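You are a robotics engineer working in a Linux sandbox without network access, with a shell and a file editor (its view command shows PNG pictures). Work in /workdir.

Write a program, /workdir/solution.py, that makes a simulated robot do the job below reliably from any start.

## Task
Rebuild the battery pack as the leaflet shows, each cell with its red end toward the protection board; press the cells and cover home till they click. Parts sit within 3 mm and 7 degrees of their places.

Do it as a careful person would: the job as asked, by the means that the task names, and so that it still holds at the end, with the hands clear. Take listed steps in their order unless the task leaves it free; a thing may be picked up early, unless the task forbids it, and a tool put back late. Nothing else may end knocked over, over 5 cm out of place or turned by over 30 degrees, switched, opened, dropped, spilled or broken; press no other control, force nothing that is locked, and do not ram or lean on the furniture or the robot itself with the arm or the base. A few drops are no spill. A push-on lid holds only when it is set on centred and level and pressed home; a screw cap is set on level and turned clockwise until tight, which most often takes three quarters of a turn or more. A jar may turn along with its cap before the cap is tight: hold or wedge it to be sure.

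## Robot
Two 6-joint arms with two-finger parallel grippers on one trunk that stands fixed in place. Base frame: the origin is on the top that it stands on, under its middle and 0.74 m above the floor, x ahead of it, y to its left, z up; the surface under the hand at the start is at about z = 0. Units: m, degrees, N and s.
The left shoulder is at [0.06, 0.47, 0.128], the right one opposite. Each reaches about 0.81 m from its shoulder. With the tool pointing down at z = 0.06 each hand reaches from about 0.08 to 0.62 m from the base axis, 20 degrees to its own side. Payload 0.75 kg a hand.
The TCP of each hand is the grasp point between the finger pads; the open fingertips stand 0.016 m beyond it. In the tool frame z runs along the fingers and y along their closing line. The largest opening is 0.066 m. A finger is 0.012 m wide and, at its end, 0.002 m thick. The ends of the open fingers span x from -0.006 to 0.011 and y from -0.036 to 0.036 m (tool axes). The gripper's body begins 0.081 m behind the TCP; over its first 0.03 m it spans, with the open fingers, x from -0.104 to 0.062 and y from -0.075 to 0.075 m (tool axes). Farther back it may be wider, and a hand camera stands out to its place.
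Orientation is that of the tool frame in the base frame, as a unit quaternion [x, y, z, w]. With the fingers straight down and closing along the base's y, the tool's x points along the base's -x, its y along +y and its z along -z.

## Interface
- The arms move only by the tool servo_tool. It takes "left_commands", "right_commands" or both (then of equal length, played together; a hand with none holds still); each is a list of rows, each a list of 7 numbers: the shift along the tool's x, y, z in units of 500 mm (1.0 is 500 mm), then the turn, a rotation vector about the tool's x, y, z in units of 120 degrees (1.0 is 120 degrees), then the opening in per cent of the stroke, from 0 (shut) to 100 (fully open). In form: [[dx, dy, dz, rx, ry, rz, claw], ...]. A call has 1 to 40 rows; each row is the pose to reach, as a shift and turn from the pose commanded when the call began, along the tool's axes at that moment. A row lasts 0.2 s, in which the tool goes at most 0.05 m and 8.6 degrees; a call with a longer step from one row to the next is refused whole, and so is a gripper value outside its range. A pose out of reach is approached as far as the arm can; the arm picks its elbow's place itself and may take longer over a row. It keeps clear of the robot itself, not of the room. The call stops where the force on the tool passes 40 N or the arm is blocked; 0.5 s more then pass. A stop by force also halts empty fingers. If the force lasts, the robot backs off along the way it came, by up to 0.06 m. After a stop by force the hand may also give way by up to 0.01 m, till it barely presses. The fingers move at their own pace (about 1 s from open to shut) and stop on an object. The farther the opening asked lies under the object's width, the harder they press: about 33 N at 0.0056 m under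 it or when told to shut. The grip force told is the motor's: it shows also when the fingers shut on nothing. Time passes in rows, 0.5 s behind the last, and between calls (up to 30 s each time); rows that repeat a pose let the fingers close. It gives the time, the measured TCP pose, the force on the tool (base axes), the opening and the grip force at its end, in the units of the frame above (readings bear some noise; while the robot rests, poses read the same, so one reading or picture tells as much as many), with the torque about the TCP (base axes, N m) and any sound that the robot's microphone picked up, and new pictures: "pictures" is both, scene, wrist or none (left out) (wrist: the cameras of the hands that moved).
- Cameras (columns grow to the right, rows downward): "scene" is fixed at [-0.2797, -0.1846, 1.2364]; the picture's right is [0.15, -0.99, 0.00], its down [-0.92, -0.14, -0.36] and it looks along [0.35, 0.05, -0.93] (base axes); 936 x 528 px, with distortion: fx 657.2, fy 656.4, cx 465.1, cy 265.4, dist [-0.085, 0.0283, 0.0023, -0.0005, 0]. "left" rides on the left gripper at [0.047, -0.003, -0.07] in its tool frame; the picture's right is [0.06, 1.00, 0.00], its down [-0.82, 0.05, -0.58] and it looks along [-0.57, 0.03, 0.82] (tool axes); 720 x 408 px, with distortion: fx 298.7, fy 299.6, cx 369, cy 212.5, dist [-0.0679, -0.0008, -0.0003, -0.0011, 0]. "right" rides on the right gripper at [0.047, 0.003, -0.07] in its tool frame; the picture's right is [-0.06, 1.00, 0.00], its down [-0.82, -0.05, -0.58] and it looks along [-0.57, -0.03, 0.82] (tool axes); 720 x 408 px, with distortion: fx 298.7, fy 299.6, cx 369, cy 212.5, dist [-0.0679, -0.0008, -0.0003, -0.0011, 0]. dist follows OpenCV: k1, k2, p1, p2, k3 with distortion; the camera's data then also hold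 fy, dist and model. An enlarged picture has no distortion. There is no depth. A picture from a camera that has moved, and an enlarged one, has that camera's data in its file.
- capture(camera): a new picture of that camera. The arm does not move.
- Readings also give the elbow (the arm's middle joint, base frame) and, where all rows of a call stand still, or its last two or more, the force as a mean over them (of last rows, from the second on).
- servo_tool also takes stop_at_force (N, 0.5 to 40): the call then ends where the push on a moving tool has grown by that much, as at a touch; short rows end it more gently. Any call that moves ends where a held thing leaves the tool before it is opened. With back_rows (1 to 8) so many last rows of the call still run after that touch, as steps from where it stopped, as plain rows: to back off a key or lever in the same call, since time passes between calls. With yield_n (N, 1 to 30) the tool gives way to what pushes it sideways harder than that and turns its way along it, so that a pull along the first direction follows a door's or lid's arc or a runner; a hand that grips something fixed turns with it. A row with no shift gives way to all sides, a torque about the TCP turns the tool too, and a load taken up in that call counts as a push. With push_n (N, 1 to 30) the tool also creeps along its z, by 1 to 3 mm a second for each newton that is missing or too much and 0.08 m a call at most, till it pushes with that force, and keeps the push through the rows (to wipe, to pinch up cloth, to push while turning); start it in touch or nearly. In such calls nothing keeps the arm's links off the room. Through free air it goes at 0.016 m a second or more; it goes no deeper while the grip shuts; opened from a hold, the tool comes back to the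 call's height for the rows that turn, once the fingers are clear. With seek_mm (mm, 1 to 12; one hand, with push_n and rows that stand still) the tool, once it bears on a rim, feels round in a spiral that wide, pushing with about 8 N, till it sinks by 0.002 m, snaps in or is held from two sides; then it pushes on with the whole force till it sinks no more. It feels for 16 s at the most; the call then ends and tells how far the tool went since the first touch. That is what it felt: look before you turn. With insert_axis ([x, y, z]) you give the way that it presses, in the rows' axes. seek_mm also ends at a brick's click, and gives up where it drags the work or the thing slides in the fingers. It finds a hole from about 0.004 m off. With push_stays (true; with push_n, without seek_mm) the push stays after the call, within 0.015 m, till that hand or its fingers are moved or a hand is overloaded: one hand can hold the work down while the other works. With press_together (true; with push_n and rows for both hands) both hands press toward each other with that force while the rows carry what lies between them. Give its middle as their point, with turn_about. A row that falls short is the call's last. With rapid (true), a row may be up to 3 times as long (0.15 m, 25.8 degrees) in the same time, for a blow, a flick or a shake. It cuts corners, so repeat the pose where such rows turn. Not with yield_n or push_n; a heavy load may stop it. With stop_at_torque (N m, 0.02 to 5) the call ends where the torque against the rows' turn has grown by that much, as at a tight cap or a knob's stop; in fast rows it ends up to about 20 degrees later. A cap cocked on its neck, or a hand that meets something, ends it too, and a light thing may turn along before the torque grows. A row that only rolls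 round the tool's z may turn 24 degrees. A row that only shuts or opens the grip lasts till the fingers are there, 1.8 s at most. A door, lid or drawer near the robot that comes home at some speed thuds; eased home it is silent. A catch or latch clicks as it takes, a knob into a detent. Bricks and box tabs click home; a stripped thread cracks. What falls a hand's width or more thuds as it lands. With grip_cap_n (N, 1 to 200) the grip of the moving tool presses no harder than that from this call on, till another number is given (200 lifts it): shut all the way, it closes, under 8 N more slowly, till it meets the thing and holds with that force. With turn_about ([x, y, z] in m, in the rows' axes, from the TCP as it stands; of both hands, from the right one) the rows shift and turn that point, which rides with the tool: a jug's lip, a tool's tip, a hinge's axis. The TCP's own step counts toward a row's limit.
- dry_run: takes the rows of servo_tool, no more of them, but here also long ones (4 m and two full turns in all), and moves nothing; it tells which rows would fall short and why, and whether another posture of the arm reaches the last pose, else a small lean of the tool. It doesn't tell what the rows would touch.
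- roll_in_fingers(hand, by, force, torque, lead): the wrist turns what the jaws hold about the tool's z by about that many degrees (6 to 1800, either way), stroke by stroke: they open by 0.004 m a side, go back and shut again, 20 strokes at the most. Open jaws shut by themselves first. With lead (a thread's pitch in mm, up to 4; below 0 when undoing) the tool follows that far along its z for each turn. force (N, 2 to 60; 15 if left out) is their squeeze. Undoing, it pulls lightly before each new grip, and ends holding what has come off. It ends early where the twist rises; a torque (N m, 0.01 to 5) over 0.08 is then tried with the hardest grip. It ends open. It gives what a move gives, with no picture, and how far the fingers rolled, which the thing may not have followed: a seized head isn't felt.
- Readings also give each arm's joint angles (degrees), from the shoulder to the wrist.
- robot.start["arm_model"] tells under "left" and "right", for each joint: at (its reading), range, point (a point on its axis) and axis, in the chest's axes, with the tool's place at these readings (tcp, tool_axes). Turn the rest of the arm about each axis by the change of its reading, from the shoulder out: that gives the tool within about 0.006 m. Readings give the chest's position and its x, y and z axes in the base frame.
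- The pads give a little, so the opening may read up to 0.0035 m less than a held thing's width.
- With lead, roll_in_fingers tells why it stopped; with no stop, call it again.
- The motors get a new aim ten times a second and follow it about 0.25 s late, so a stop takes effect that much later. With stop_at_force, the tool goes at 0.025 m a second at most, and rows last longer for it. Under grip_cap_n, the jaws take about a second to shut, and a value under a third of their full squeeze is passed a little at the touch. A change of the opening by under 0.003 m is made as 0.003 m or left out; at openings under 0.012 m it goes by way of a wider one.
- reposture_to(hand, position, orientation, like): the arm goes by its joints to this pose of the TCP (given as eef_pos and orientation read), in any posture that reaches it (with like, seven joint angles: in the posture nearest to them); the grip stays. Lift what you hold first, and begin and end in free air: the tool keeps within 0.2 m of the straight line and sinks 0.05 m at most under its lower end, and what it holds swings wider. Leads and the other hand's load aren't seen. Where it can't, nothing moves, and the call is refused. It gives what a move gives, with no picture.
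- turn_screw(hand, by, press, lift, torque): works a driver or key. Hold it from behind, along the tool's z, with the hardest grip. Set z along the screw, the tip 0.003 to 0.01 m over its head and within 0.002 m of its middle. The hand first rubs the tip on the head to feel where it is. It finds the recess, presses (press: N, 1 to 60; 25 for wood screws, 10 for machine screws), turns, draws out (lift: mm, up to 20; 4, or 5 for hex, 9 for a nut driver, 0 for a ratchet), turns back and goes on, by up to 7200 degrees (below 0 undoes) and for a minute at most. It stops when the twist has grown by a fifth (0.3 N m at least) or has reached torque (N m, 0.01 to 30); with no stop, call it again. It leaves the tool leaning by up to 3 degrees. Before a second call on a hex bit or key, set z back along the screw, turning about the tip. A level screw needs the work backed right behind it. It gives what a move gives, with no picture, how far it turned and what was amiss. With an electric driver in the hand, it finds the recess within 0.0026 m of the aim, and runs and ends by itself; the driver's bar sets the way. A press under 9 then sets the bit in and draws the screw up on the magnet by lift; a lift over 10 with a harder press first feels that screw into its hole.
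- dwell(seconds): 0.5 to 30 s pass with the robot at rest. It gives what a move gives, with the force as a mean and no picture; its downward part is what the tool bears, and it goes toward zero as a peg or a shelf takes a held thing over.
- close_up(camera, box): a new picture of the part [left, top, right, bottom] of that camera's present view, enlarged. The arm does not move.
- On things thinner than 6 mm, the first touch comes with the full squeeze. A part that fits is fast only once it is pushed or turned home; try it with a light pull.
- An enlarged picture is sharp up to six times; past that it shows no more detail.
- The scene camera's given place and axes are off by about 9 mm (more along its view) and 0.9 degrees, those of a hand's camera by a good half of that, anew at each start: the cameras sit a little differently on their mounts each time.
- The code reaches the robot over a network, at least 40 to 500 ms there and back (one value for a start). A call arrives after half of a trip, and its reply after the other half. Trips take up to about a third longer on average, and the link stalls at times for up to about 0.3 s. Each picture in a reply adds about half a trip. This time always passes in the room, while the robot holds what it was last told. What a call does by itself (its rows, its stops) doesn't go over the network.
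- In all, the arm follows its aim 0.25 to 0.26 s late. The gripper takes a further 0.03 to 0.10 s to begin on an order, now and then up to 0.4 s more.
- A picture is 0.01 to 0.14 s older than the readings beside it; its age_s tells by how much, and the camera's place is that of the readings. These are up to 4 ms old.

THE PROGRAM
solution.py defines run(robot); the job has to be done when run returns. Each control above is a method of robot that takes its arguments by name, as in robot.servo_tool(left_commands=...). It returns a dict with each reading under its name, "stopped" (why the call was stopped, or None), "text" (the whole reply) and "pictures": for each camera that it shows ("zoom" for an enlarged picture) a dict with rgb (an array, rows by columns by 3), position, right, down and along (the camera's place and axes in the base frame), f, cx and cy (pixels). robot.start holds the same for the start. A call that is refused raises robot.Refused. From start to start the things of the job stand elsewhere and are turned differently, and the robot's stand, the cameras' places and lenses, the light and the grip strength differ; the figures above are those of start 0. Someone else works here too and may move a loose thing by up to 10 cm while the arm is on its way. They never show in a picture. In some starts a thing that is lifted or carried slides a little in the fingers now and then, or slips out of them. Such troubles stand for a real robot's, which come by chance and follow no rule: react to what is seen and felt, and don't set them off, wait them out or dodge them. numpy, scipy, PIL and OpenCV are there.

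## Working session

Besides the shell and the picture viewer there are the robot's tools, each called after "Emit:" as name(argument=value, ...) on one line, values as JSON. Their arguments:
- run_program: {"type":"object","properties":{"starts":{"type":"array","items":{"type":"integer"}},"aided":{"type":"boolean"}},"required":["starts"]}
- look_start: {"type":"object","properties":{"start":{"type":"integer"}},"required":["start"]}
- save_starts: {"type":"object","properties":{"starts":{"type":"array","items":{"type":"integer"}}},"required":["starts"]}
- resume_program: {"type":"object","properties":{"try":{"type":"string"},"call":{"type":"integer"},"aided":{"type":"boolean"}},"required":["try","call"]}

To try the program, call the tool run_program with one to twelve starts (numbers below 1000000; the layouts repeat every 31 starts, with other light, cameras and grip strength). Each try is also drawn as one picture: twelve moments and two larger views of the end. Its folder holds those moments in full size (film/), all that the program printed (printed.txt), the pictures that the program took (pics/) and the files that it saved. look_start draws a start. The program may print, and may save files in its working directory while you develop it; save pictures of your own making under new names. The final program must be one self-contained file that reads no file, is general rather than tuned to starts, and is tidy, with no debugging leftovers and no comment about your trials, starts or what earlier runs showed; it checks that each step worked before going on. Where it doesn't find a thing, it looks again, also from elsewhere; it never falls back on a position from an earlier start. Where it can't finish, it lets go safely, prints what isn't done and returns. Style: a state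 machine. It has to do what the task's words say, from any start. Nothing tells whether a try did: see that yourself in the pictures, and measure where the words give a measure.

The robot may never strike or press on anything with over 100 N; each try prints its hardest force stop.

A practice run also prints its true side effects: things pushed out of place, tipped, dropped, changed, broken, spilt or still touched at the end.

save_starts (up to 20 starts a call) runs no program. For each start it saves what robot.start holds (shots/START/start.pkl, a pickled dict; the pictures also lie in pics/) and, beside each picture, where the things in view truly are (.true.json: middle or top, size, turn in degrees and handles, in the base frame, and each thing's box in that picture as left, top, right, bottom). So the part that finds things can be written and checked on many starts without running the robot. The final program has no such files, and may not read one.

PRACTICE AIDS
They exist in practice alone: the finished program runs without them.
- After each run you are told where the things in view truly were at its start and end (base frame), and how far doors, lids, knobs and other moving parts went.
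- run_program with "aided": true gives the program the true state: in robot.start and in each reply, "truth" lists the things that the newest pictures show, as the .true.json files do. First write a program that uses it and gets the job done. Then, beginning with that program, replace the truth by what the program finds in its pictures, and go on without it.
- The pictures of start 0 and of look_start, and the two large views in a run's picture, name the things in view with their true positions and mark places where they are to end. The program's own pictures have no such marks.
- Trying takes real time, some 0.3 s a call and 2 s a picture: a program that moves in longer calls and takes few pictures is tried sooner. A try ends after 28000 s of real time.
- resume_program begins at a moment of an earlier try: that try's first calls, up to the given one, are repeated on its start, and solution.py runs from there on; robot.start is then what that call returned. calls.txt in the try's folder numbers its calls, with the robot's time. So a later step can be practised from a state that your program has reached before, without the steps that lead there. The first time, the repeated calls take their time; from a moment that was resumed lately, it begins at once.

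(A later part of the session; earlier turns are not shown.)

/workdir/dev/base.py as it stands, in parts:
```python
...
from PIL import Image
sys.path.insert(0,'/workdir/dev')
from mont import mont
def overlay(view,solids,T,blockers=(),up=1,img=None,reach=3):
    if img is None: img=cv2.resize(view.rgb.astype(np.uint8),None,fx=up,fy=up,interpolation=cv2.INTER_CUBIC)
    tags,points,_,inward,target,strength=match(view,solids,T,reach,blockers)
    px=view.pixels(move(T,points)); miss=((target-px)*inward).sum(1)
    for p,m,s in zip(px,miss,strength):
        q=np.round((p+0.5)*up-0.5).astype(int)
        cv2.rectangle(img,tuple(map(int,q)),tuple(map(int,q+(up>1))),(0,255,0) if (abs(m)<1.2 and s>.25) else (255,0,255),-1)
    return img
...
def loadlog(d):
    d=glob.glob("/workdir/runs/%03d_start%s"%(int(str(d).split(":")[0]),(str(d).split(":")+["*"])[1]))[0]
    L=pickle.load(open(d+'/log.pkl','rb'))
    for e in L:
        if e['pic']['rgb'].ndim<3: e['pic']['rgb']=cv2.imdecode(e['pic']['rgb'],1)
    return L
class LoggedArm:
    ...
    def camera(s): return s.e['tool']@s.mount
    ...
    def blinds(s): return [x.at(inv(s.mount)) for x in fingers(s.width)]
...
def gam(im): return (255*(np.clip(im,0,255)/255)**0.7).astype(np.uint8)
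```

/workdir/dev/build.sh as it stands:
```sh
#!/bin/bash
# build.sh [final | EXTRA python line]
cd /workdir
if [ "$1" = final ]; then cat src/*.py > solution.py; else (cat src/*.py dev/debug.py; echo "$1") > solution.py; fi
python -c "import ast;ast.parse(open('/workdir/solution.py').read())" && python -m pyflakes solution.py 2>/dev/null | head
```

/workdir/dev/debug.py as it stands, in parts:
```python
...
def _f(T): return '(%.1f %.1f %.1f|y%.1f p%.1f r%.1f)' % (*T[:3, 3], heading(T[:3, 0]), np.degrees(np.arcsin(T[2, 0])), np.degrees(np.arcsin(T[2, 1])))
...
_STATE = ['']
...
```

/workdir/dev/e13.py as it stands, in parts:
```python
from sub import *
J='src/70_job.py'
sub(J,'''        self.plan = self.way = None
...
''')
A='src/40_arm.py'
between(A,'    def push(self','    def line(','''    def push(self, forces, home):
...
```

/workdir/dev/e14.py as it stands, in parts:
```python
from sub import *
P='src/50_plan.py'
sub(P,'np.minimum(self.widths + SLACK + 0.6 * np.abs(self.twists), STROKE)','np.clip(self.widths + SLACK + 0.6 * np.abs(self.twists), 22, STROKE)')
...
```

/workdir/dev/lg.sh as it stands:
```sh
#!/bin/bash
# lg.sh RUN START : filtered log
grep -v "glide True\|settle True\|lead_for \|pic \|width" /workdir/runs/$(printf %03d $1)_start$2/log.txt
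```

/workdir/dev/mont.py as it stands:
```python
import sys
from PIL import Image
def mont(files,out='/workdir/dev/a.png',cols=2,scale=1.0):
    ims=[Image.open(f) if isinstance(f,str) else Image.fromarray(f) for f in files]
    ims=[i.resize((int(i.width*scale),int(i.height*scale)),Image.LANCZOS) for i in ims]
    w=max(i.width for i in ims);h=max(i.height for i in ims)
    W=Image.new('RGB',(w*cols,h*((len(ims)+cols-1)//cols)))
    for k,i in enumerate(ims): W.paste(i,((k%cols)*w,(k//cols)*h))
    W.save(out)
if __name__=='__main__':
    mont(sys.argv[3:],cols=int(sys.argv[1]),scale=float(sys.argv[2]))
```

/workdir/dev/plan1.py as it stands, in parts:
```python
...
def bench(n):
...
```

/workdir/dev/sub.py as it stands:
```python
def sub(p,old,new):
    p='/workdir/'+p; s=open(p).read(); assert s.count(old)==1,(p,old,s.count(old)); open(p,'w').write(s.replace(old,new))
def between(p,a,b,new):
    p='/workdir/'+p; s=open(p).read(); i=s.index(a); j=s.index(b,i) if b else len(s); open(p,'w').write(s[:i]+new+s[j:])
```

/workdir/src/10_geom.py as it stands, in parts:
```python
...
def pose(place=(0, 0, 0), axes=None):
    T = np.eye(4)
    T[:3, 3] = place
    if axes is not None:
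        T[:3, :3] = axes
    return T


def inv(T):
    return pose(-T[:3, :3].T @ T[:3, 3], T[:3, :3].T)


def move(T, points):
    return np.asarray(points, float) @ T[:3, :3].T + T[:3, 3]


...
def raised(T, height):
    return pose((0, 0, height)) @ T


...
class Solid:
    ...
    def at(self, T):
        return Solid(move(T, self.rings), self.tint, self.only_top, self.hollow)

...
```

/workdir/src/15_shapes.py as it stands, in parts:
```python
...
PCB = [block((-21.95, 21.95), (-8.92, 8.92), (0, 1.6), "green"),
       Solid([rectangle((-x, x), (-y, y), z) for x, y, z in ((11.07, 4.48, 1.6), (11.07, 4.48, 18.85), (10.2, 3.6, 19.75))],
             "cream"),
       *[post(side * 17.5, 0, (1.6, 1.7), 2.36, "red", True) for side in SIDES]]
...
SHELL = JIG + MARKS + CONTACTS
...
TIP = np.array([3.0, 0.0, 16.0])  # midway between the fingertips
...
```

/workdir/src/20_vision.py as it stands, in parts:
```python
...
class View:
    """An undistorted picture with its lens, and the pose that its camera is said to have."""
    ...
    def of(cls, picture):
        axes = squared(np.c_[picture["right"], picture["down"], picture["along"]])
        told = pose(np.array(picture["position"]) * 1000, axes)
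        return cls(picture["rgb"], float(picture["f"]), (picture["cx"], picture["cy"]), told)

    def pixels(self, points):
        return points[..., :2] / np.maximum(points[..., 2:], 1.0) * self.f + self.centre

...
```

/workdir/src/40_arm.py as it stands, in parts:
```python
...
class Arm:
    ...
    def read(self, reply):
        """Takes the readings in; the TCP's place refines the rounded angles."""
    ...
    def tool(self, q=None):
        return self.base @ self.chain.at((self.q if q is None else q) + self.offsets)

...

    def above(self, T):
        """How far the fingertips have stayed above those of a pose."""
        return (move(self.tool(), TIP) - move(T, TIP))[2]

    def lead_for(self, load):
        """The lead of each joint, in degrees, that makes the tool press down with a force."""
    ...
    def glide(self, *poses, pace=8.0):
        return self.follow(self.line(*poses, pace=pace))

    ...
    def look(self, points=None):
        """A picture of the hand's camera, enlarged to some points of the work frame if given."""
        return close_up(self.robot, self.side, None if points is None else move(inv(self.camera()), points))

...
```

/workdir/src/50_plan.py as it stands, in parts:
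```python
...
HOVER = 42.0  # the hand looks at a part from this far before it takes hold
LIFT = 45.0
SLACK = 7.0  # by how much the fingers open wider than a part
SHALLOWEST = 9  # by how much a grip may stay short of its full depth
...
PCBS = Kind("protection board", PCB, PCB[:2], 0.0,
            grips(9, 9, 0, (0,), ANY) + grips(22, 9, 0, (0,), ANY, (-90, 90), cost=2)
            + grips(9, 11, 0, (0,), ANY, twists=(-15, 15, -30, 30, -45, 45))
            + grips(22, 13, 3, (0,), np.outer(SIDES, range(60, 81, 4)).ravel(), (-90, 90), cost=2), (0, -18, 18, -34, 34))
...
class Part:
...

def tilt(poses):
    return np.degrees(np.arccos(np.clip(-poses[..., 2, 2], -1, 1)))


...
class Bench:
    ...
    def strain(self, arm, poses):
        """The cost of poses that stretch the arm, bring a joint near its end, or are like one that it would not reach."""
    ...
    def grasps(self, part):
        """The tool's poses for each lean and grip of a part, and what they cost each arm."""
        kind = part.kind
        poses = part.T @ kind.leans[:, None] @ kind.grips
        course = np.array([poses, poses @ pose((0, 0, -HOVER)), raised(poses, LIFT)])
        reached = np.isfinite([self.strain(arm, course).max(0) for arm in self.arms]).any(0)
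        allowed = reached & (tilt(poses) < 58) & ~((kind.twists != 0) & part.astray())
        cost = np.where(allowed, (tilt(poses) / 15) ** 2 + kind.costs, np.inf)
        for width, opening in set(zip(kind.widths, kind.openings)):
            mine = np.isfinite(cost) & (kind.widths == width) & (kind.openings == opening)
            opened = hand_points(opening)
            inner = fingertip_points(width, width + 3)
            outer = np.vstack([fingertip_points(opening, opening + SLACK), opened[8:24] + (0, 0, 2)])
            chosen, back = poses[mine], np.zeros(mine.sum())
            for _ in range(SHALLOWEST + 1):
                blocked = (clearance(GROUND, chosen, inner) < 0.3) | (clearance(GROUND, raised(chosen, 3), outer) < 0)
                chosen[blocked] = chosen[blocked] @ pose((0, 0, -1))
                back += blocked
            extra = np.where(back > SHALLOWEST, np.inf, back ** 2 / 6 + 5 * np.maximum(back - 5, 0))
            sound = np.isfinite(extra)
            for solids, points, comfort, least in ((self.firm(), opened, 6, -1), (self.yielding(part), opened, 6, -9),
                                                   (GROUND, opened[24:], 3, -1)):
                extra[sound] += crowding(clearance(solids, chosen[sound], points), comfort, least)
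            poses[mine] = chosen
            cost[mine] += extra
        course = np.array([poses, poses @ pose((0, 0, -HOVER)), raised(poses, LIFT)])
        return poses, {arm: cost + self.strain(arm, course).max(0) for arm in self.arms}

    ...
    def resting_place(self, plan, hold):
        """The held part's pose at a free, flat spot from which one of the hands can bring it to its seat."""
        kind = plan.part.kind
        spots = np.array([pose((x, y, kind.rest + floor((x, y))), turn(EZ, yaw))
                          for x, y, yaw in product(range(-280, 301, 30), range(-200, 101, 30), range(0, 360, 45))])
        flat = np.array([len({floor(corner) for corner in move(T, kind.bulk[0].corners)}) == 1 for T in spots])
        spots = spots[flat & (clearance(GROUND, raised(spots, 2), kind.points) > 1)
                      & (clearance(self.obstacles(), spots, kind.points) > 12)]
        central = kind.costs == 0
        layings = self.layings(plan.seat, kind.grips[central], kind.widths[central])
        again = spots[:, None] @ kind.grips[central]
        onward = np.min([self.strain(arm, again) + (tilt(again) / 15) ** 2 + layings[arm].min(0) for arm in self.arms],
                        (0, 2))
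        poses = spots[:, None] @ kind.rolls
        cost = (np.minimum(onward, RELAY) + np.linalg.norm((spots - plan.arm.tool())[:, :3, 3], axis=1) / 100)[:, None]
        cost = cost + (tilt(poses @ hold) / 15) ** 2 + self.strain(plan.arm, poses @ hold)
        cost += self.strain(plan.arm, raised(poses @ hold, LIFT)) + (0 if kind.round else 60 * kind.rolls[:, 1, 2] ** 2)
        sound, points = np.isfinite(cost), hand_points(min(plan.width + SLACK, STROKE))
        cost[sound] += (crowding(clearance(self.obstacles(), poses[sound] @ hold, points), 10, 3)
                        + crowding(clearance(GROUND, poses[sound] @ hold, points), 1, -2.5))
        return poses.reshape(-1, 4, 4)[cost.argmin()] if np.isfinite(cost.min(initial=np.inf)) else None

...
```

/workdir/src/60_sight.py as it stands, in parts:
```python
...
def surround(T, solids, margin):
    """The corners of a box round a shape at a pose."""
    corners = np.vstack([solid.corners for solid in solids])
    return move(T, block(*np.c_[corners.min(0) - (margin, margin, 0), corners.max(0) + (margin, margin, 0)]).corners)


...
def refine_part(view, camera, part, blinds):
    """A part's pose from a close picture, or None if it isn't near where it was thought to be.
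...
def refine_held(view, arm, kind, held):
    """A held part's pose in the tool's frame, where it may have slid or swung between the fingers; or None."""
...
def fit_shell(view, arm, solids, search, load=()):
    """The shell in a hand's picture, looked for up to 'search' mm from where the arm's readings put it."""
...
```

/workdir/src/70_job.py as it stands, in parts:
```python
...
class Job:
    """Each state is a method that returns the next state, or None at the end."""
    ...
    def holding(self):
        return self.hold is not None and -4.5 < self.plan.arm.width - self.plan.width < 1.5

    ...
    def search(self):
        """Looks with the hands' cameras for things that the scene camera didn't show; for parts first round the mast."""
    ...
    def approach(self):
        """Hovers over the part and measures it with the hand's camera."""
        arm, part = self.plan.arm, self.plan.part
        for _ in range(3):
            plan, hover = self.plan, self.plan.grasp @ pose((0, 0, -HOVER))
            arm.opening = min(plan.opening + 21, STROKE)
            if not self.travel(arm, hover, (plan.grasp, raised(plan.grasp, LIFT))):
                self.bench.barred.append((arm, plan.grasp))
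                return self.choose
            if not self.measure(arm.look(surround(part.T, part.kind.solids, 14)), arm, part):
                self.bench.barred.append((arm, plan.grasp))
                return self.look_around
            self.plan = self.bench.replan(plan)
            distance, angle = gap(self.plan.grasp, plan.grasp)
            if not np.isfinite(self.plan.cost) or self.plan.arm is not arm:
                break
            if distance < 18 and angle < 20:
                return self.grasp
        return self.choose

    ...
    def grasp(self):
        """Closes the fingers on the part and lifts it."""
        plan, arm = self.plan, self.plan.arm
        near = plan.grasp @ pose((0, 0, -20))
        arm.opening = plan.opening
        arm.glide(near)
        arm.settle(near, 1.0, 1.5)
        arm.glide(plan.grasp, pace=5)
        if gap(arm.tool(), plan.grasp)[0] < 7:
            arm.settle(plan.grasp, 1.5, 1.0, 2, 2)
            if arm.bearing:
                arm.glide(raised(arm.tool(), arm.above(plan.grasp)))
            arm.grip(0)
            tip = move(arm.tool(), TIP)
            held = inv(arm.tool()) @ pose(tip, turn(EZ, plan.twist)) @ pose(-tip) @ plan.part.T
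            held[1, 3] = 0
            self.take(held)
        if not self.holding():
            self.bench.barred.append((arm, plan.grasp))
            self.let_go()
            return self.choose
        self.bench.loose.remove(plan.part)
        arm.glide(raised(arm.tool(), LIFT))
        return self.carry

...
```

```bash
cd /workdir/dev; cat > /tmp/e.py <<'EOF'
import sys; sys.path.insert(0,'/workdir/dev')
from sub import sub
p='src/70_job.py'
sub(p,"""            if arm.bearing:
                arm.glide(raised(arm.tool(), arm.above(plan.grasp)))
""","")
sub(p,"        arm.glide(raised(arm.tool(), LIFT))\n","        arm.glide(raised(arm.tool(), LIFT), lifted(arm.tool()))\n")
sub(p,"(plan.grasp, raised(plan.grasp, LIFT))","(plan.grasp, lifted(plan.grasp))")
p='src/40_arm.py'
sub(p,'''    def above(self, T):
        """How far the fingertips have stayed above those of a pose."""
        return (move(self.tool(), TIP) - move(T, TIP))[2]

''','')
p='src/50_plan.py'
sub(p,"LIFT = 45.0\n","LIFT = 15.0  # a part is lifted straight up by this much before the hand draws back\n")
sub(p,'''def tilt(poses):''','''def lifted(poses):
    """Where the tool goes with a part that it has taken."""
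    return raised(poses @ pose((0, 0, -HOVER)), LIFT)


def tilt(poses):''')
s=open('/workdir/'+p).read()
s=s.replace("course = np.array([poses, poses @ pose((0, 0, -HOVER)), raised(poses, LIFT)])","course = np.array([poses, lifted(poses)])")
open('/workdir/'+p,'w').write(s)
sub(p,"self.strain(plan.arm, raised(poses @ hold, LIFT))","self.strain(plan.arm, raised(poses @ hold, HOVER))")
EOF
python /tmp/e.py; grep -n "LIFT\|above(" ../src/*.py; ./build.sh; ./lg.sh 31 420023 | sed -n '/> choose/,/call 14[0-9]/p' | cut -c1-200 | head -120
```

```text
../src/50_plan.py:6:LIFT = 15.0  # a part is lifted straight up by this much before the hand draws back
../src/50_plan.py:127:    return raised(poses @ pose((0, 0, -HOVER)), LIFT)
../src/70_job.py:348:        arm.glide(raised(arm.tool(), LIFT), lifted(arm.tool()))
> choose call 41
   plan protection board right 0.02 (204.3 -135.0 0.0|y82.3 p0.0 r0.0) (204.3 -135.0 9.0|t0) try 1 twist 0
> approach call 41
   refine_part (201.9 -134.6 3.8|y84.8 p7.1 r1.3) 0.89/366(e0.87/118)
   plan right 0.71 (202.1 -135.7 12.7|t3)
> grasp call 46
      grip True 0 7.80 (202.9 -136.9 11.9|t3)
> carry call 55
   refine_held (1.8 0.0 23.1|y179.7 p-7.6 r0.2) 0.91/152(e0.84/82)
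   fit_shell [-0.4  0.6 -0.2 -0.3  0.3  0.1] 0.93/556(e0.87/221)
> lay call 58
      settle False [0.5 1.4 0.1] 0.44
> back_off call 65
> carry call 66
   refine_held (1.9 0.0 22.6|y-179.6 p-9.4 r0.1) 0.89/152(e0.80/82)
   fit_shell [-0.1  0.4 -0.5 -0.   0.3  0.2] 0.95/555(e0.88/216)
> lay call 69
> back_off call 75
> carry call 76
   refine_held (1.8 0.1 22.7|y-179.7 p-9.3 r-0.1) 0.87/147(e0.78/79)
   fit_shell [-0.1  0.2 -0.7  0.1  0.3  0.2] 0.93/590(e0.86/245)
> lay call 79
      settle False [-0.9 -0.4  0.8] 0.15
> back_off call 87
> recover call 88
      grip True 16.00 15.60 (172.8 -19.3 10.6|t9)
> survey call 94
   find_shell (-0.2 -0.2 0.2|y-0.0 p0.1 r-0.2) 0.88/647(e0.93/233) 0.47/651(e0.08/233) 0.42/653(e0.08/229)
   loose ce(-181.3 0.4 14.1|y-179.8 p0.0 r0.0) ce(13.4 -82.7 14.1|y3.4 p0.0 r0.0) ce(150.2 -81.8 14.1|y-179.8 p-0.0 r0.0) ce(-150.7 -81.8 14.1|y-0.3 p-0.0 r-0.0) ce(11.9 -148.8 9.1|y-111.2 p-0.1 r0.0)
> search call 96
   loose ce(-181.3 0.4 14.1|y-179.8 p0.0 r0.0) ce(13.4 -82.7 14.1|y3.4 p0.0 r0.0) ce(150.2 -81.8 14.1|y-179.8 p-0.0 r0.0) ce(-150.7 -81.8 14.1|y-0.3 p-0.0 r-0.0) ce(11.9 -148.8 9.1|y-111.2 p-0.1 r0.0)
> choose call 96
   plan protection board right 0.71 (201.9 -134.6 3.8|y84.8 p7.1 r1.3) (202.1 -135.7 12.7|t3) try 3 twist 0
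> check call 96
   fit_shell [-0.1  0.3 -0.4 -0.2  0.2  0. ] 0.94/756(e0.89/336)
   find_seated False protection board (104.4 1.0 17.5|y-90.0 p-0.4 r-0.0) 0.04/522(e0.11/171)
   refine_part None 0.11/393(e0.13/134) 0.08/423(e0.14/146) 0.07/337(e0.09/108) 0.10/353(e0.10/123) 0.13/387(e0.20/133) 0.15/378(e0.17/150)
> survey call 99
   find_shell (-0.2 -0.2 0.3|y-0.0 p0.1 r-0.2) 0.88/646(e0.94/232) 0.47/651(e0.08/233) 0.42/653(e0.08/229)
   loose ce(-181.3 0.6 14.1|y-179.2 p0.0 r0.0) ce(13.4 -82.7 14.1|y3.4 p0.0 r0.0) ce(150.2 -81.7 14.1|y-179.8 p-0.0 r0.0) ce(-150.7 -81.8 14.1|y-0.3 p-0.0 r-0.0) ce(11.8 -148.8 9.1|y-111.1 p-0.1 r0.0)
> search call 101
   loose ce(-181.3 0.6 14.1|y-179.2 p0.0 r0.0) ce(13.4 -82.7 14.1|y3.4 p0.0 r0.0) ce(150.2 -81.7 14.1|y-179.8 p-0.0 r0.0) ce(-150.7 -81.8 14.1|y-0.3 p-0.0 r-0.0) ce(11.8 -148.8 9.1|y-111.1 p-0.1 r0.0)
> choose call 101
   plan protection board right 0.02 (171.7 -19.2 5.0|y179.9 p-0.0 r0.0) (171.7 -19.2 14.0|t0) try 4 twist 0
> approach call 101
   refine_part (170.8 -19.8 5.0|y179.5 p-0.4 r0.3) 0.99/349(e0.97/119)
   plan right 0.11 (170.7 -19.7 14.0|t0)
> grasp call 104
      grip True 0 7.80 (172.0 -20.7 13.4|t1)
> carry call 110
   refine_held (1.7 0.1 23.5|y-179.7 p-3.2 r-0.2) 0.97/143(e0.96/78)
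   fit_shell [-0.7  0.7 -0.  -0.   0.3  0.1] 0.90/616(e0.87/277)
> lay call 113
      settle False [-0.8  0.3  0. ] 0.37
> back_off call 119
> carry call 120
   refine_held (1.6 0.1 23.1|y-179.9 p-4.5 r-0.1) 0.88/151(e0.81/86)
   fit_shell [-0.5  0.5 -0.2 -0.1  0.3  0.2] 0.92/604(e0.87/258)
> lay call 123
      settle False [0.4 0.8 1.7] 0.23
      grip True 16.00 15.60 (102.8 -0.1 23.2|t5)
> check call 134
   fit_shell [-0.   0.1 -0.8  0.1  0.1  0.1] 0.88/759(e0.86/333)
   find_seated True protection board (103.7 0.4 18.1|y-89.9 p0.1 r-0.0) 0.95/507(e0.95/166)
> choose call 137
   plan cell 3 of the far row left 0.69 (-150.7 -81.8 14.1|y-0.3 p-0.0 r-0.0) (-150.7 -81.8 7.1|t0) try 1 twist 0
> approach call 137
   refine_part (-149.0 -81.7 14.1|y-0.0 p0.5 r0.0) 0.88/245(e0.68/77)
   plan left 0.83 (-148.9 -81.7 7.1|t1)
> grasp call 141
> choose call 174
   plan cell 1 of the far row right 0.69 (13.4 -82.7 14.1|y3.4 p0.0 r0.0) (13.4 -82.7 7.1|t0) try 1 twist 0
> approach call 174
   refine_part (14.7 -82.6 14.1|y3.5 p2.2 r-0.0) 0.89/237(e0.74/77)
   plan right 0.91 (15.0 -82.6 7.1|t2)
> grasp call 180
      grip True 0 17.30 (15.5 -84.4 6.6|t2)
> carry call 187
   refine_held (2.4 -0.0 7.1|y179.5 p3.7 r-0.0) 0.75/167(e0.57/79)
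   fit_shell [-0.3  0.1 -0.5  0.3 -0.1  0.1] 0.86/489(e0.78/105)
> lay call 190
      settle False [0.6 0.5 0.7] 0.19
      grip True 25.00 24.80 (56.9 14.8 21.1|t4)
> press call 200
   ! call 206 right None ['heard: snap'] [ 0.6  0.9 11. ]
> choose call 209
   plan cell 2 of the far row left 0.69 (-181.3 0.6 14.1|y-179.2 p0.0 r0.0) (-181.3 0.6 7.1|t0) try 1 twist 0
> approach call 209
   refine_part (-179.8 0.6 15.3|y-180.0 p0.2 r-0.0) 0.99/246(e1.00/80)
   plan left 0.82 (-179.8 0.6 8.3|t0)
> grasp call 214
      settle False [-0.4 -0.8 -1.3] 0.67
      grip True 0 17.00 (-179.7 0.2 7.0|t1)
> carry call 222
   refine_held (3.2 0.1 7.9|y-0.2 p0.4 r-0.0) 0.81/162(e0.61/74)
   fit_shell [-0.5  0.  -0.5  0.1  0.1  0. ] 0.89/415(e0.62/45)
> lay call 226
      settle False [-2.2  0.6 -2.9] 0.58
      grip True 25.00 24.80 (-13.3 15.4 24.6|t1)
> press call 235
   ! call 241 left None ['heard: snap'] [-3.2  2.7  4.6]
> choose call 244
   plan cell 1 of the near row right 0.69 (150.2 -81.7 14.1|y-179.8 p-0.0 r0.0) (150.2 -81.7 7.1|t0) try 1 twist 0
> approach call 244
   refine_part (148.2 -82.2 14.1|y180.0 p0.7 r0.0) 0.89/238(e0.80/75)
   plan right 0.85 (148.1 -82.2 7.1|t1)
> grasp call 249
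      grip True 0 17.00 (148.0 -82.2 7.6|t1)
> carry call 254
   refine_held (3.8 0.1 9.0|y180.0 p-0.7 r0.0) 0.93/170(e0.95/76)
   fit_shell [-0.3  0.3 -0.3 -0.4  0.1  0. ] 0.95/576(e0.80/136)
> lay call 258
      settle False [-2.3  0.6 -0.8] 0.47
      grip True 25.00 24.80 (57.3 -16.0 20.7|t1)
> press call 269
   ! call 275 right None ['heard: snap'] [-1.3 -1.2 13.9]
> choose call 278
   plan cell 2 of the near row left 0.69 (11.8 -148.8 9.1|y-111.1 p-0.1 r0.0) (11.8 -148.8 2.1|t0) try 1 twist 0
> approach call 278
   refine_part (12.2 -149.0 12.3|y-111.5 p-4.4 r-0.1) 0.98/257(e0.98/85)
```

```bash
cd /workdir/dev; cat base.py show.py; grep -n "pic \|refine_" ../runs/031_start420023/log.txt | sed -n '14,34p' | cut -c1-150; cat laystat.py
```

```text
import glob,pickle,sys,time,json,os
def load(upto='99'):
    src=''.join(open(f).read() for f in sorted(glob.glob('/workdir/src/*.py')) if os.path.basename(f)[:2]<=upto)
    g={}; exec(compile(src,'solution','exec'),g); return g
globals().update({k:v for k,v in load(os.environ.get('UPTO','99')).items() if k!='__builtins__'})
np.set_printoptions(precision=2,suppress=True,linewidth=170)
from PIL import Image
sys.path.insert(0,'/workdir/dev')
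from mont import mont
def overlay(view,solids,T,blockers=(),up=1,img=None,reach=3):
    if img is None: img=cv2.resize(view.rgb.astype(np.uint8),None,fx=up,fy=up,interpolation=cv2.INTER_CUBIC)
    tags,points,_,inward,target,strength=match(view,solids,T,reach,blockers)
    px=view.pixels(move(T,points)); miss=((target-px)*inward).sum(1)
    for p,m,s in zip(px,miss,strength):
        q=np.round((p+0.5)*up-0.5).astype(int)
        cv2.rectangle(img,tuple(map(int,q)),tuple(map(int,q+(up>1))),(0,255,0) if (abs(m)<1.2 and s>.25) else (255,0,255),-1)
    return img
def undist(p):
    K=np.array([[p['f'],0,p['cx']],[0,p.get('fy',p['f']),p['cy']],[0,0,1]]); K2=K.copy(); K2[1,1]=p['f']
    q=dict(p); q['rgb']=cv2.undistort(np.ascontiguousarray(p['rgb']),K,np.array(p['dist']),None,K2); return View.of(q)
def loadlog(d):
    d=glob.glob("/workdir/runs/%03d_start%s"%(int(str(d).split(":")[0]),(str(d).split(":")+["*"])[1]))[0]
    L=pickle.load(open(d+'/log.pkl','rb'))
    for e in L:
        if e['pic']['rgb'].ndim<3: e['pic']['rgb']=cv2.imdecode(e['pic']['rgb'],1)
    return L
class LoggedArm:
    def __init__(s,e): s.e=e; s.mount=e['mount']; s.width=e['w']
    def camera(s): return s.e['tool']@s.mount
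    def tool(s): return s.e['tool']
    def blinds(s): return [x.at(inv(s.mount)) for x in fingers(s.width)]
KINDS={k.name:k for k in (CELLS,PCBS,COVERS)} if 'COVERS' in globals() else {}
def gam(im): return (255*(np.clip(im,0,255)/255)**0.7).astype(np.uint8)
from base import *
L=loadlog(sys.argv[1])
if len(sys.argv)==2: print([(i,e['name']) for i,e in enumerate(L)]); sys.exit()
mont([(255*(L[int(a)]['pic']['rgb']/255)**0.7).astype(np.uint8) for a in sys.argv[2:]])
52:   pic 13 right f668
53:   refine_part (201.9 -134.6 3.8|y84.8 p7.1 r1.3) 0.89/366(e0.87/118)
64:   pic 14 right f419
65:   refine_held (1.8 0.0 23.1|y179.7 p-7.6 r0.2) 0.91/152(e0.84/82)
76:   pic 15 right f395
77:   refine_held (1.9 0.0 22.6|y-179.6 p-9.4 r0.1) 0.89/152(e0.80/82)
88:   pic 16 right f391
89:   refine_held (1.8 0.1 22.7|y-179.7 p-9.3 r-0.1) 0.87/147(e0.78/79)
105:   pic 17 scene f572
113:   pic 18 right f660
116:   refine_part None 0.11/393(e0.13/134) 0.08/423(e0.14/146) 0.07/337(e0.09/108) 0.10/353(e0.10/123) 0.13/387(e0.20/133) 0.15/378(e0.17/150)
118:   pic 19 scene f572
126:   pic 20 right f668
127:   refine_part (170.8 -19.8 5.0|y179.5 p-0.4 r0.3) 0.99/349(e0.97/119)
138:   pic 21 right f427
139:   refine_held (1.7 0.1 23.5|y-179.7 p-3.2 r-0.2) 0.97/143(e0.96/78)
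150:   pic 22 right f418
151:   refine_held (1.6 0.1 23.1|y-179.9 p-4.5 r-0.1) 0.88/151(e0.81/86)
162:   pic 23 right f668
168:   pic 24 left f530
169:   refine_part (-149.0 -81.7 14.1|y-0.0 p0.5 r0.0) 0.88/245(e0.68/77)
import glob,re,sys
for f in sorted(glob.glob('/workdir/runs/%03d_start*/log.txt'%int(sys.argv[1]))):
    S=re.split(r'\n> ',open(f).read()); seat=None
    for k,s in enumerate(S):
        if s.startswith('choose'):
            m=re.search(r'plan (.*?) (left|right)',s); seat=m and (m.group(1).replace(' of the ','').replace(' row',''),m.group(2)[0])
        if s.startswith('lay') and sys.argv[2] in seat[0]:
            g=re.findall(r'glide \w+ (\(.*?\)) (\[.*?\]) (\[.*?\])',s); st=re.findall(r'settle \w+ (\[.*?\])',s); gr=re.findall(r'grip.*(\(.*\))',s)
            nx=S[k+1]; b=re.findall(r'bear.*?\] (\d+) \(\S+ \S+ (\S+)\|',nx)
            if len(g)>2: print(f.split('start')[1][:2].strip('/').rjust(2),seat[0][-10:].ljust(10),seat[1],'at',g[-3][0].ljust(22),st[-1].ljust(17),'end',g[-2][0].ljust(22),g[-2][1].ljust(17),g[-2][2].ljust(20),(gr or [''])[0].ljust(22),' '.join(x[1] for x in b),'SNAP0' if 'snap' in s else '','' if 'snap' in nx or 'board' in seat[0] else 'NOSNAP',S[k+2][:2])
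```

```bash
cd /workdir/dev; cat > u1.py <<'EOF'
from base import *
L=loadlog('31:420023'); ims=[]
for i in (13,14,21,22):
    e=L[i]; v=View.of(e['pic']); a=LoggedArm(e)
    if i==13:
        T=refine_part(v,a.camera(),Part(PCBS,e['part'][1]),a.blinds()); C=inv(a.camera())@T
    else:
        T=refine_held(v,a,PCBS,inv(e['hold'])); C=inv(a.mount)@T
    print(i,v.size,T[:3,3],np.degrees(np.arcsin(T[2,:2])))
    v2=View(gam(v.rgb),v.f,v.centre,v.told)
    im=overlay(v,PCB,C,a.blinds(),up=2,img=cv2.resize(gam(v.rgb),None,fx=2,fy=2,interpolation=cv2.INTER_CUBIC))
    c=(v.pixels(move(C,(0,0,8)))*2).astype(int); x0=max(c[0]-330,0); y0=max(c[1]-330,0)
    ims.append(im[y0:y0+660,x0:x0+660])
mont(ims)
EOF
python u1.py; cat mont.py
```

```text
13 [720 411] [ 201.94 -134.6     3.73] [7.12 1.35]
14 [720 411] [ 1.85  0.04 23.1 ] [-7.58  0.17]
21 [720 411] [ 1.61  0.11 23.6 ] [-3.03 -0.28]
22 [720 411] [ 1.63  0.06 23.03] [-4.63 -0.03]
import sys
from PIL import Image
def mont(files,out='/workdir/dev/a.png',cols=2,scale=1.0):
    ims=[Image.open(f) if isinstance(f,str) else Image.fromarray(f) for f in files]
    ims=[i.resize((int(i.width*scale),int(i.height*scale)),Image.LANCZOS) for i in ims]
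    w=max(i.width for i in ims);h=max(i.height for i in ims)
    W=Image.new('RGB',(w*cols,h*((len(ims)+cols-1)//cols)))
    for k,i in enumerate(ims): W.paste(i,((k%cols)*w,(k//cols)*h))
    W.save(out)
if __name__=='__main__':
    mont(sys.argv[3:],cols=int(sys.argv[1]),scale=float(sys.argv[2]))
```

View /workdir/dev/a.png

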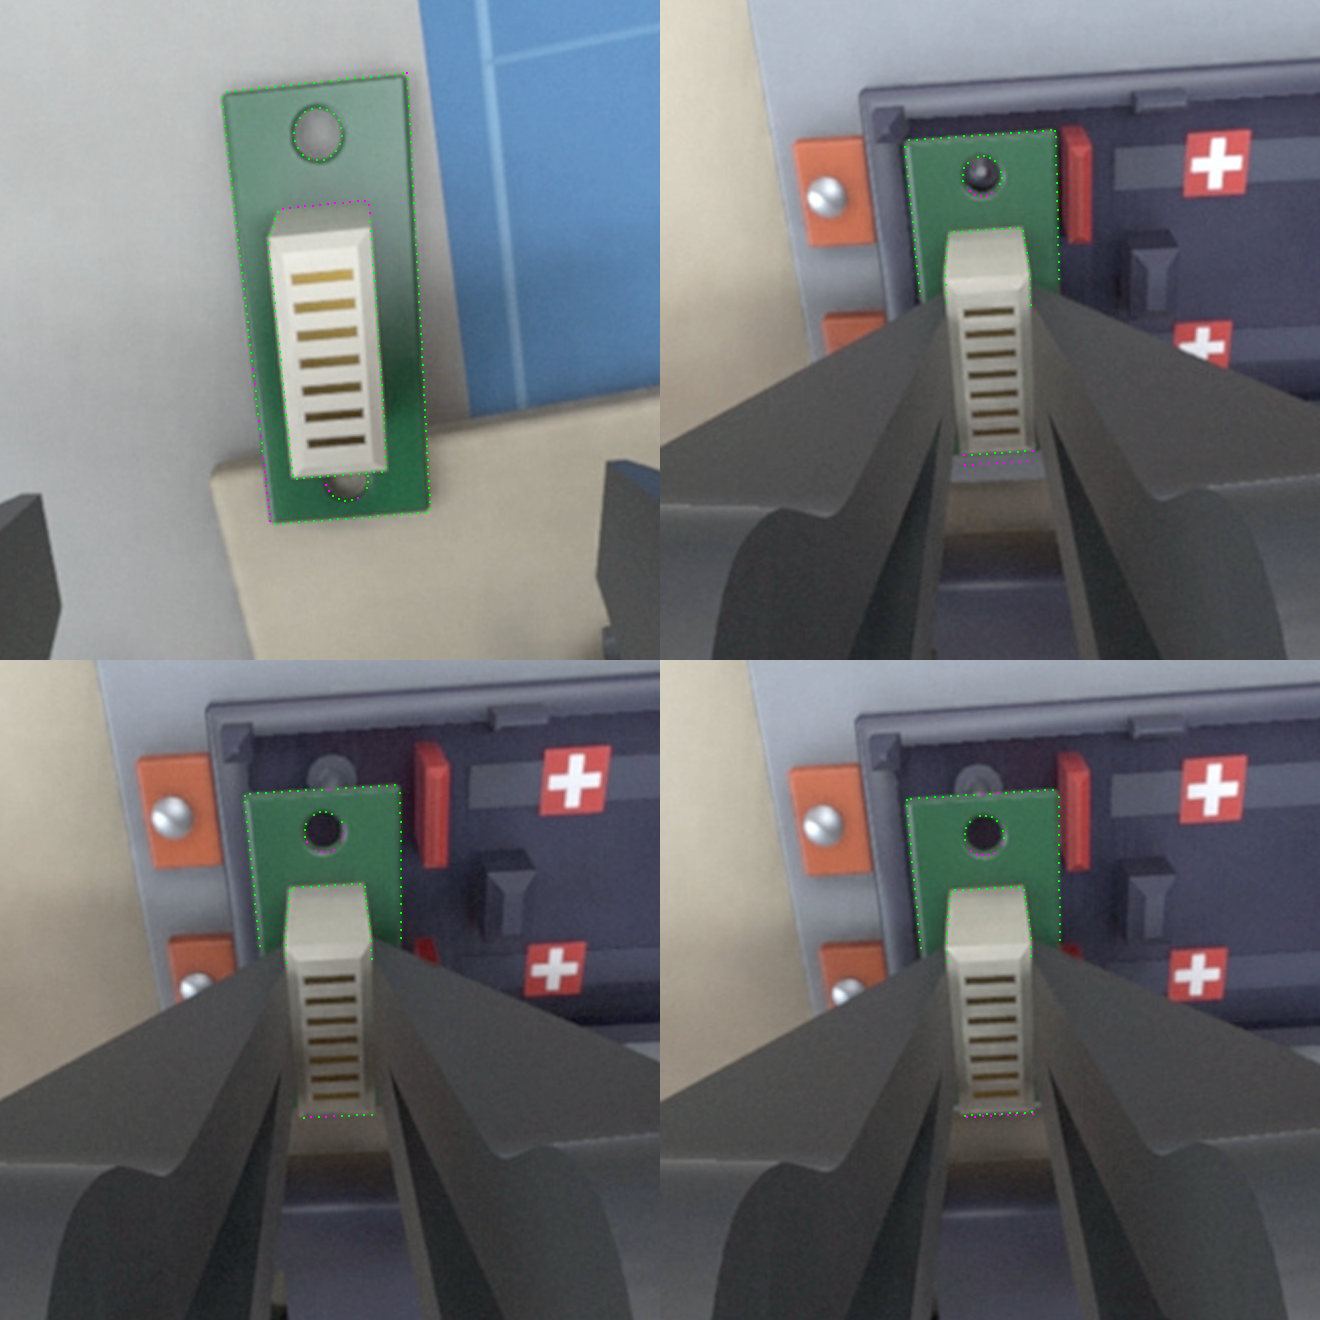

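```bash
cd /workdir/dev; cat > pcbstat.py <<'EOF'
import glob,re,sys
for run in sys.argv[1:]:
  for f in sorted(glob.glob('/workdir/runs/%03d_start*/log.txt'%int(run))):
    S=re.split(r'\n> ',open(f).read()); seat=None
    for k,s in enumerate(S):
        if s.startswith('choose'):
            m=re.search(r'plan (.*?) (left|right)',s); seat=m and (m.group(1),m.group(2)[0])
        if s.startswith('lay') and 'board' in seat[0]:
            g=re.findall(r'glide \w+ \((.*?)\) (\[.*?\]) (\[.*?\])',s); st=re.findall(r'settle \w+ (\[.*?\]) (\S+)',s)
            h=re.findall(r'refine_held \((.*?)\) (\S{4})',S[k-1])[-1]; sh=re.findall(r'fit_shell (\[.*?\])',S[k-1])[-1]
            lastg=g[2] if len(g)>2 else g[-1]
            fs=re.findall(r'find_seated \w+ protection board \((.*?)\|',S[k+1])
            print(f.split('start')[1][:6].strip('/').rjust(6),seat[1],h[0].ljust(38),h[1],st[-1][0].ljust(17),st[-1][1],len(g),lastg[0].ljust(21),lastg[1].ljust(17),lastg[2].ljust(19),S[k+1][:5],*fs)
EOF
python pcbstat.py 25 26 27 29 31
```

```text
310000 r 3.8 -0.0 23.5|y-179.7 p-2.2 r-0.3      0.97 [ 0.5 -0.2  0.6]  0.16 4 103.6 2.0 26.7|t2     [-0.4  0.1  4.1]  [-1.2 -0.1 14.2]    check 103.7 0.5 17.6
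310002 r 2.9 -0.1 25.1|y179.8 p-3.1 r0.4        0.91 [ 0.3 -0.1 -0.4]  0.25 4 103.7 -0.9 28.4|t4    [-0.5  0.4  4.7]  [-2.2 -4.3  7.3]    check 104.1 -0.2 17.1
310005 r 2.7 -0.1 24.6|y179.8 p-2.0 r0.1        0.98 [ 0.2 -0.1 -0.6]  0.68 3 100.8 1.5 32.4|t3     [-3.1  1.   8.8]  [-0.7 -1.6 16.5]    back_
310005 r 2.5 -0.1 24.2|y179.8 p-3.2 r0.3        1.00 [-0.1  0.3 -0.5]  0.22 4 103.7 0.9 26.9|t4     [-0.1  0.1  4. ]  [-1.6 -1.3 10.9]    check 104.1 0.5 17.9
310024 r 2.2 0.1 24.9|y179.7 p-2.5 r-0.5        0.97 [-1.   0.7  0.6]  0.59 4 103.5 -0.4 28.2|t3    [-0.6 -0.8  4.4]  [-1.7 -4.7  5.1]    check 103.7 -0.0 17.9
310026 r 3.2 0.1 23.2|y179.6 p-0.3 r-0.3        0.88 [-0.2  0.8 -0.4]  0.27 4 103.5 -0.4 26.5|t1    [-0.2  0.9  4.4]  [0.1 0.2 9.3]       check 104.6 -0.4 18.1
310028 r 2.8 0.1 23.8|y-179.4 p-3.4 r-0.1       0.93 [-0.2  0.2  1.2]  0.39 4 103.7 0.7 28.1|t3     [-0.5 -0.2  5.1]  [-0.6 -1.4 12.4]    check 103.6 0.4 18.2
700045 r 3.1 0.1 24.0|y179.6 p0.8 r0.0          0.87 [0.1 0.5 0.2]     0.08 4 103.3 0.6 27.7|t0     [-0.6  1.3  4.9]  [-2.6 -1.  12.3]    check 103.7 0.5 17.9
310008 r -0.3 -0.0 25.3|y179.8 p-3.5 r0.6       0.46 [-0.2 -0.1  0.6]  0.23 3 100.8 -1.3 33.9|t3    [-3.2  1.1  9.5]  [-2.8 -4.4 21.8]    back_
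310008 r -0.7 -0.2 25.0|y-179.8 p-5.6 r0.9      0.90 [0.4 0.4 0.7]     0.24 3 102.0 -0.3 33.9|t5    [-1.9  1.9  9.8]  [-2.9 -4.3 21.8]    back_
310008 r -1.1 -0.1 25.5|y-179.6 p-4.8 r0.7      0.99 [ 0.1 -0.1 -0.8]  0.15 4 104.2 -3.4 27.8|t4    [ 0.4 -0.5  3.1]  [1.4 0.5 9.3]       check 104.3 -0.4 17.9
310012 r 3.6 0.2 27.8|y-179.8 p-0.5 r-0.5       0.89 [ 0.1  0.1 -0.9]  0.16 4 103.6 0.0 30.8|t1     [-0.2  0.4  4.1]  [0.1 0.9 6.7]       check 103.9 0.6 17.8
310009 r 2.5 0.1 24.3|y-0.2 p-2.5 r-0.2         0.97 [ 0.4 -0.3  0.2]  0.16 4 103.1 0.2 27.2|t2     [-0.7  0.5  4.1]  [-2.6 -2.7  9.6]    check 103.9 0.2 17.9
310014 r 3.4 0.0 23.8|y179.4 p-2.7 r-0.1        0.98 [ 0.5 -0.3 -0.2]  0.61 4 103.1 0.4 27.1|t3     [-0.5 -0.6  4.4]  [-3.7 -3.6 14. ]    check 103.7 0.1 18.1
420000 r 4.0 -0.1 24.3|y-179.9 p-3.8 r-0.1      0.82 [-0.2  0.2 -1.2]  0.34 4 103.6 -1.2 28.1|t4    [-0.8 -0.4  5.2]  [-1.1 -0.6  9.3]    check 103.9 0.2 17.7
420001 r 2.2 -0.1 23.7|y-0.4 p6.7 r-0.4         0.93 [-0.8 -0.  -0.6]  0.40 4 103.2 -0.2 27.3|t7    [-0.7 -0.7  4.7]  [ 0.8  1.5 10.1]    check 103.8 0.5 17.8
420002 r 2.2 -0.0 24.1|y179.0 p-3.2 r0.0        0.99 [-0.4 -0.  -1.1]  0.36 4 103.2 -0.3 27.3|t3    [-0.7 -0.5  4.1]  [-1.9  0.1 11.7]    check 103.6 0.6 18.1
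420003 r 1.0 -0.1 24.8|y-0.4 p11.8 r-0.5        0.86 [-0.1 -0.2  1.2]  0.24 4 103.8 -0.0 27.1|t11   [-0.2 -0.3  3. ]  [-0.4  0.7  6. ]    check 104.1 -0.5 18.4
420004 r 2.4 -0.1 24.7|y179.7 p0.0 r-0.1        0.98 [-0.5 -0.3  0.4]  0.47 4 103.3 0.3 26.5|t0     [-0.5  0.1  2.6]  [-0.2 -0.8  9.4]    check 103.6 0.6 17.7
420005 r 3.1 0.0 23.7|y-179.3 p-2.2 r-0.3       0.86 [ 0.1  0.5 -1.8]  0.20 3 103.1 0.3 30.4|t3     [-0.9  0.5  8. ]  [-1.  -2.5  9.9]    back_
420005 r 3.1 0.0 23.3|y-179.2 p-4.0 r-0.5       0.86 [-0.1 -0.9 -0.4]  0.50 4 103.4 -0.7 27.2|t4    [-0.5 -0.   5.4]  [ 0.  -0.7 11.1]    check 103.7 -0.4 18.0
420006 r 4.6 0.4 23.6|y1.2 p-3.1 r0.8           0.87 [-1.2 -0.3 -0.6]  0.40 3 101.8 -1.3 32.3|t3    [-1.9  0.1  9.9]  [ 0.   1.5 15. ]    back_
420006 r 4.6 0.4 23.3|y0.7 p-2.8 r0.8           0.93 [-0.2  0.  -0.6]  0.34 4 103.1 -1.5 26.8|t3    [-0.7  0.1  4.7]  [0.8 0.5 9.9]       check 103.8 0.3 17.8
420007 r 2.5 -0.1 25.3|y89.9 p0.7 r8.0          0.95 [-0.4  0.9  0.4]  0.18 4 105.8 0.7 27.5|t9     [0.7 0.6 2.6]     [0.  0.  4.9]       check 104.1 0.1 18.2
420008 r 3.6 -0.1 23.6|y179.9 p-4.3 r0.6        0.89 [-0.3 -0.5  0.7]  0.64 4 103.9 -2.4 27.6|t5    [-0.1 -0.3  5. ]  [-1.5 -2.7  9.5]    check 104.3 -0.5 18.2
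420009 r 4.3 0.1 24.5|y179.7 p-4.3 r-0.2        0.92 [ 0.   0.  -0.3]  0.41 4 103.0 2.2 28.8|t5     [-0.9 -0.2  5.5]  [-0.8  0.   9.7]    check 103.7 0.5 17.7
420010 r 3.4 -0.1 24.5|y-0.9 p-1.9 r-0.8        0.90 [-0.   0.4 -0.9]  0.41 4 103.3 0.8 28.1|t2     [-0.3 -0.2  4.4]  [-2.1 -0.6 10.5]    check 104.1 0.5 17.0
420011 r 3.8 0.1 26.0|y179.3 p-2.6 r-0.2        0.93 [0.4 0.6 0. ]     0.23 4 104.1 2.3 29.3|t3     [0.2 0.2 4.6]     [-1.9 -0.8 11.6]    check 104.3 0.5 17.9
420012 r 2.7 0.2 24.5|y180.0 p-1.6 r-0.7        1.00 [-0.  -0.8 -1.1]  0.21 4 103.3 0.9 27.5|t2     [-0.5  0.2  4.2]  [-0.2  1.1  5. ]    check 103.6 0.4 18.1
420013 r 2.9 0.1 23.5|y-179.5 p-3.4 r-0.3       0.91 [0.4 0.5 0. ]     0.15 4 103.2 1.5 27.4|t3     [-0.5  0.1  4.8]  [-0.9 -2.4 12.1]    check 103.7 0.4 18.5
420014 r 3.2 0.0 22.1|y-180.0 p-2.9 r0.1        0.94 [ 0.2  0.4 -1.8]  0.53 4 104.4 1.4 26.3|t3     [0.4 0.5 5.1]     [-1.5 -1.4  9.6]    check 104.5 0.5 18.1
420015 r 3.3 -0.0 24.2|y179.5 p-1.9 r-0.1       0.92 [0.3 0.1 0.4]     0.58 4 103.3 2.1 27.0|t2     [-0.2  0.3  3.9]  [-1.3 -2.3 10.7]    check 103.8 0.6 17.9
420016 r 2.5 0.2 25.2|y-179.8 p-0.9 r-0.6       0.92 [ 0.1 -0.5 -0.5]  0.27 4 104.3 0.8 27.7|t1     [0.3 0.3 3.6]     [-2.  -2.6  7.8]    check 104.0 0.5 18.1
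420017 l 4.3 0.2 25.3|y-90.1 p0.3 r10.8         1.00 [ 0.2 -0.3 -1. ]  0.63 4 105.1 2.0 27.8|t12    [0.8 0.2 2.9]     [0.  0.1 2.9]       check 104.6 0.6 17.5
420018 r 3.4 0.1 25.6|y90.3 p-0.3 r-2.0         0.88 [ 0.4 -0.6  0.1]  0.27 4 104.1 -0.7 27.5|t2    [-0.6 -0.3  2.8]  [-1.7 -0.5  8.8]    check 103.6 0.3 18.0
420019 r 3.1 0.2 23.1|y179.9 p-0.5 r-0.4        0.85 [ 0.5  0.4 -0.1]  0.13 4 103.8 0.0 26.7|t1     [0.2 0.9 4.8]     [ 1.3 -1.4  7.2]    check 104.4 -0.5 18.5
420020 r 4.7 0.1 24.7|y179.3 p4.9 r-1.1         0.94 [-0.  -0.4 -0.6]  0.14 4 102.8 1.8 27.5|t5     [-0.8  0.1  3.6]  [0.2 0.3 5.2]       check 103.7 0.3 18.5
420021 r 3.5 -0.2 23.5|y179.8 p-4.2 r0.5        0.92 [ 0.2  0.  -0. ]  0.35 4 103.9 -2.7 27.8|t5    [-0.3 -0.5  5.5]  [ 0.2  0.  11.1]    check 104.5 -0.3 17.9
420022 r 3.2 -0.1 24.9|y-179.2 p-2.3 r-0.1      0.97 [-0.3 -0.3  0.6]  0.36 4 103.2 -1.3 27.4|t3    [-0.8  0.2  3.7]  [-2.3 -0.4 11.6]    check 104.1 -0.1 18.0
420023 r 1.8 0.0 23.1|y179.7 p-7.6 r0.2         0.91 [0.5 1.4 0.1]     0.44 3 102.0 2.4 32.6|t7     [-1.8  2.  10.6]  [ 1.7 -2.1 16.7]    back_
420023 r 1.9 0.0 22.6|y-179.6 p-9.4 r0.1        0.89 [0.7 0.  0. ]     0.68 3 103.1 0.5 27.7|t9     [-1.   0.1  6.5]  [-0.4 -0.8 16.2]    back_
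420023 r 1.8 0.1 22.7|y-179.7 p-9.3 r-0.1       0.87 [ 0.5 -0.3 -0.4]  0.25 3 103.4 0.3 27.8|t9     [-0.6  0.3  6.6]  [-0.4  1.1 13. ]    back_
420023 r 1.7 0.1 23.5|y-179.7 p-3.2 r-0.2       0.97 [-0.2 -0.   0.7]  0.28 3 102.0 2.1 32.5|t3     [-1.5  2.3 10. ]  [-2.3 -1.5 13.8]    back_
420023 r 1.6 0.1 23.1|y-179.9 p-4.5 r-0.1       0.88 [0.4 0.8 1.7]     0.23 4 103.2 -0.1 27.4|t5    [-0.6  0.2  5.5]  [-0.1 -0.9  7.9]    check 103.7 0.4 18.1
```

```bash
cd /workdir/dev; cat > pcbx.py <<'EOF'
_take = Job.take
def _take2(s, held):
    _take(s, held)
    if _STATE[0] == 'grasp' and s.holding():
        arm = s.plan.arm
        v = arm.look(surround(arm.tool() @ inv(s.hold), PCB, 22)); h = refine_held(v, arm, PCBS, inv(s.hold))
        print('pred', _f(held), 'ontable', _f(h) if h is not None else None)
    elif _STATE[0] == 'carry': print('carry', _f(held))
Job.take = _take2
_lg = Job.let_go
def _lg2(s):
    if _STATE[0] == 'lay':
        arm = s.plan.arm
        v = arm.look(surround(arm.tool() @ inv(s.hold), PCB, 22)); h = refine_held(v, arm, PCBS, inv(s.hold))
        f = fit_shell(v, arm, SHELL, 0, [x.at(inv(arm.mount) @ h) for x in PCB])
        print('seated', _f(h), 'in shell', _f(inv(f.T) @ inv(arm.mount) @ h), '%.2f' % f.support)
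    _lg(s)
Job.let_go = _lg2
_ch = Job.choose
Job.choose = lambda s: s.finish if s.bench.seats[0].filled else _ch(s)
EOF
./build.sh "$(cat pcbx.py)"
```

```text
(no output)
```

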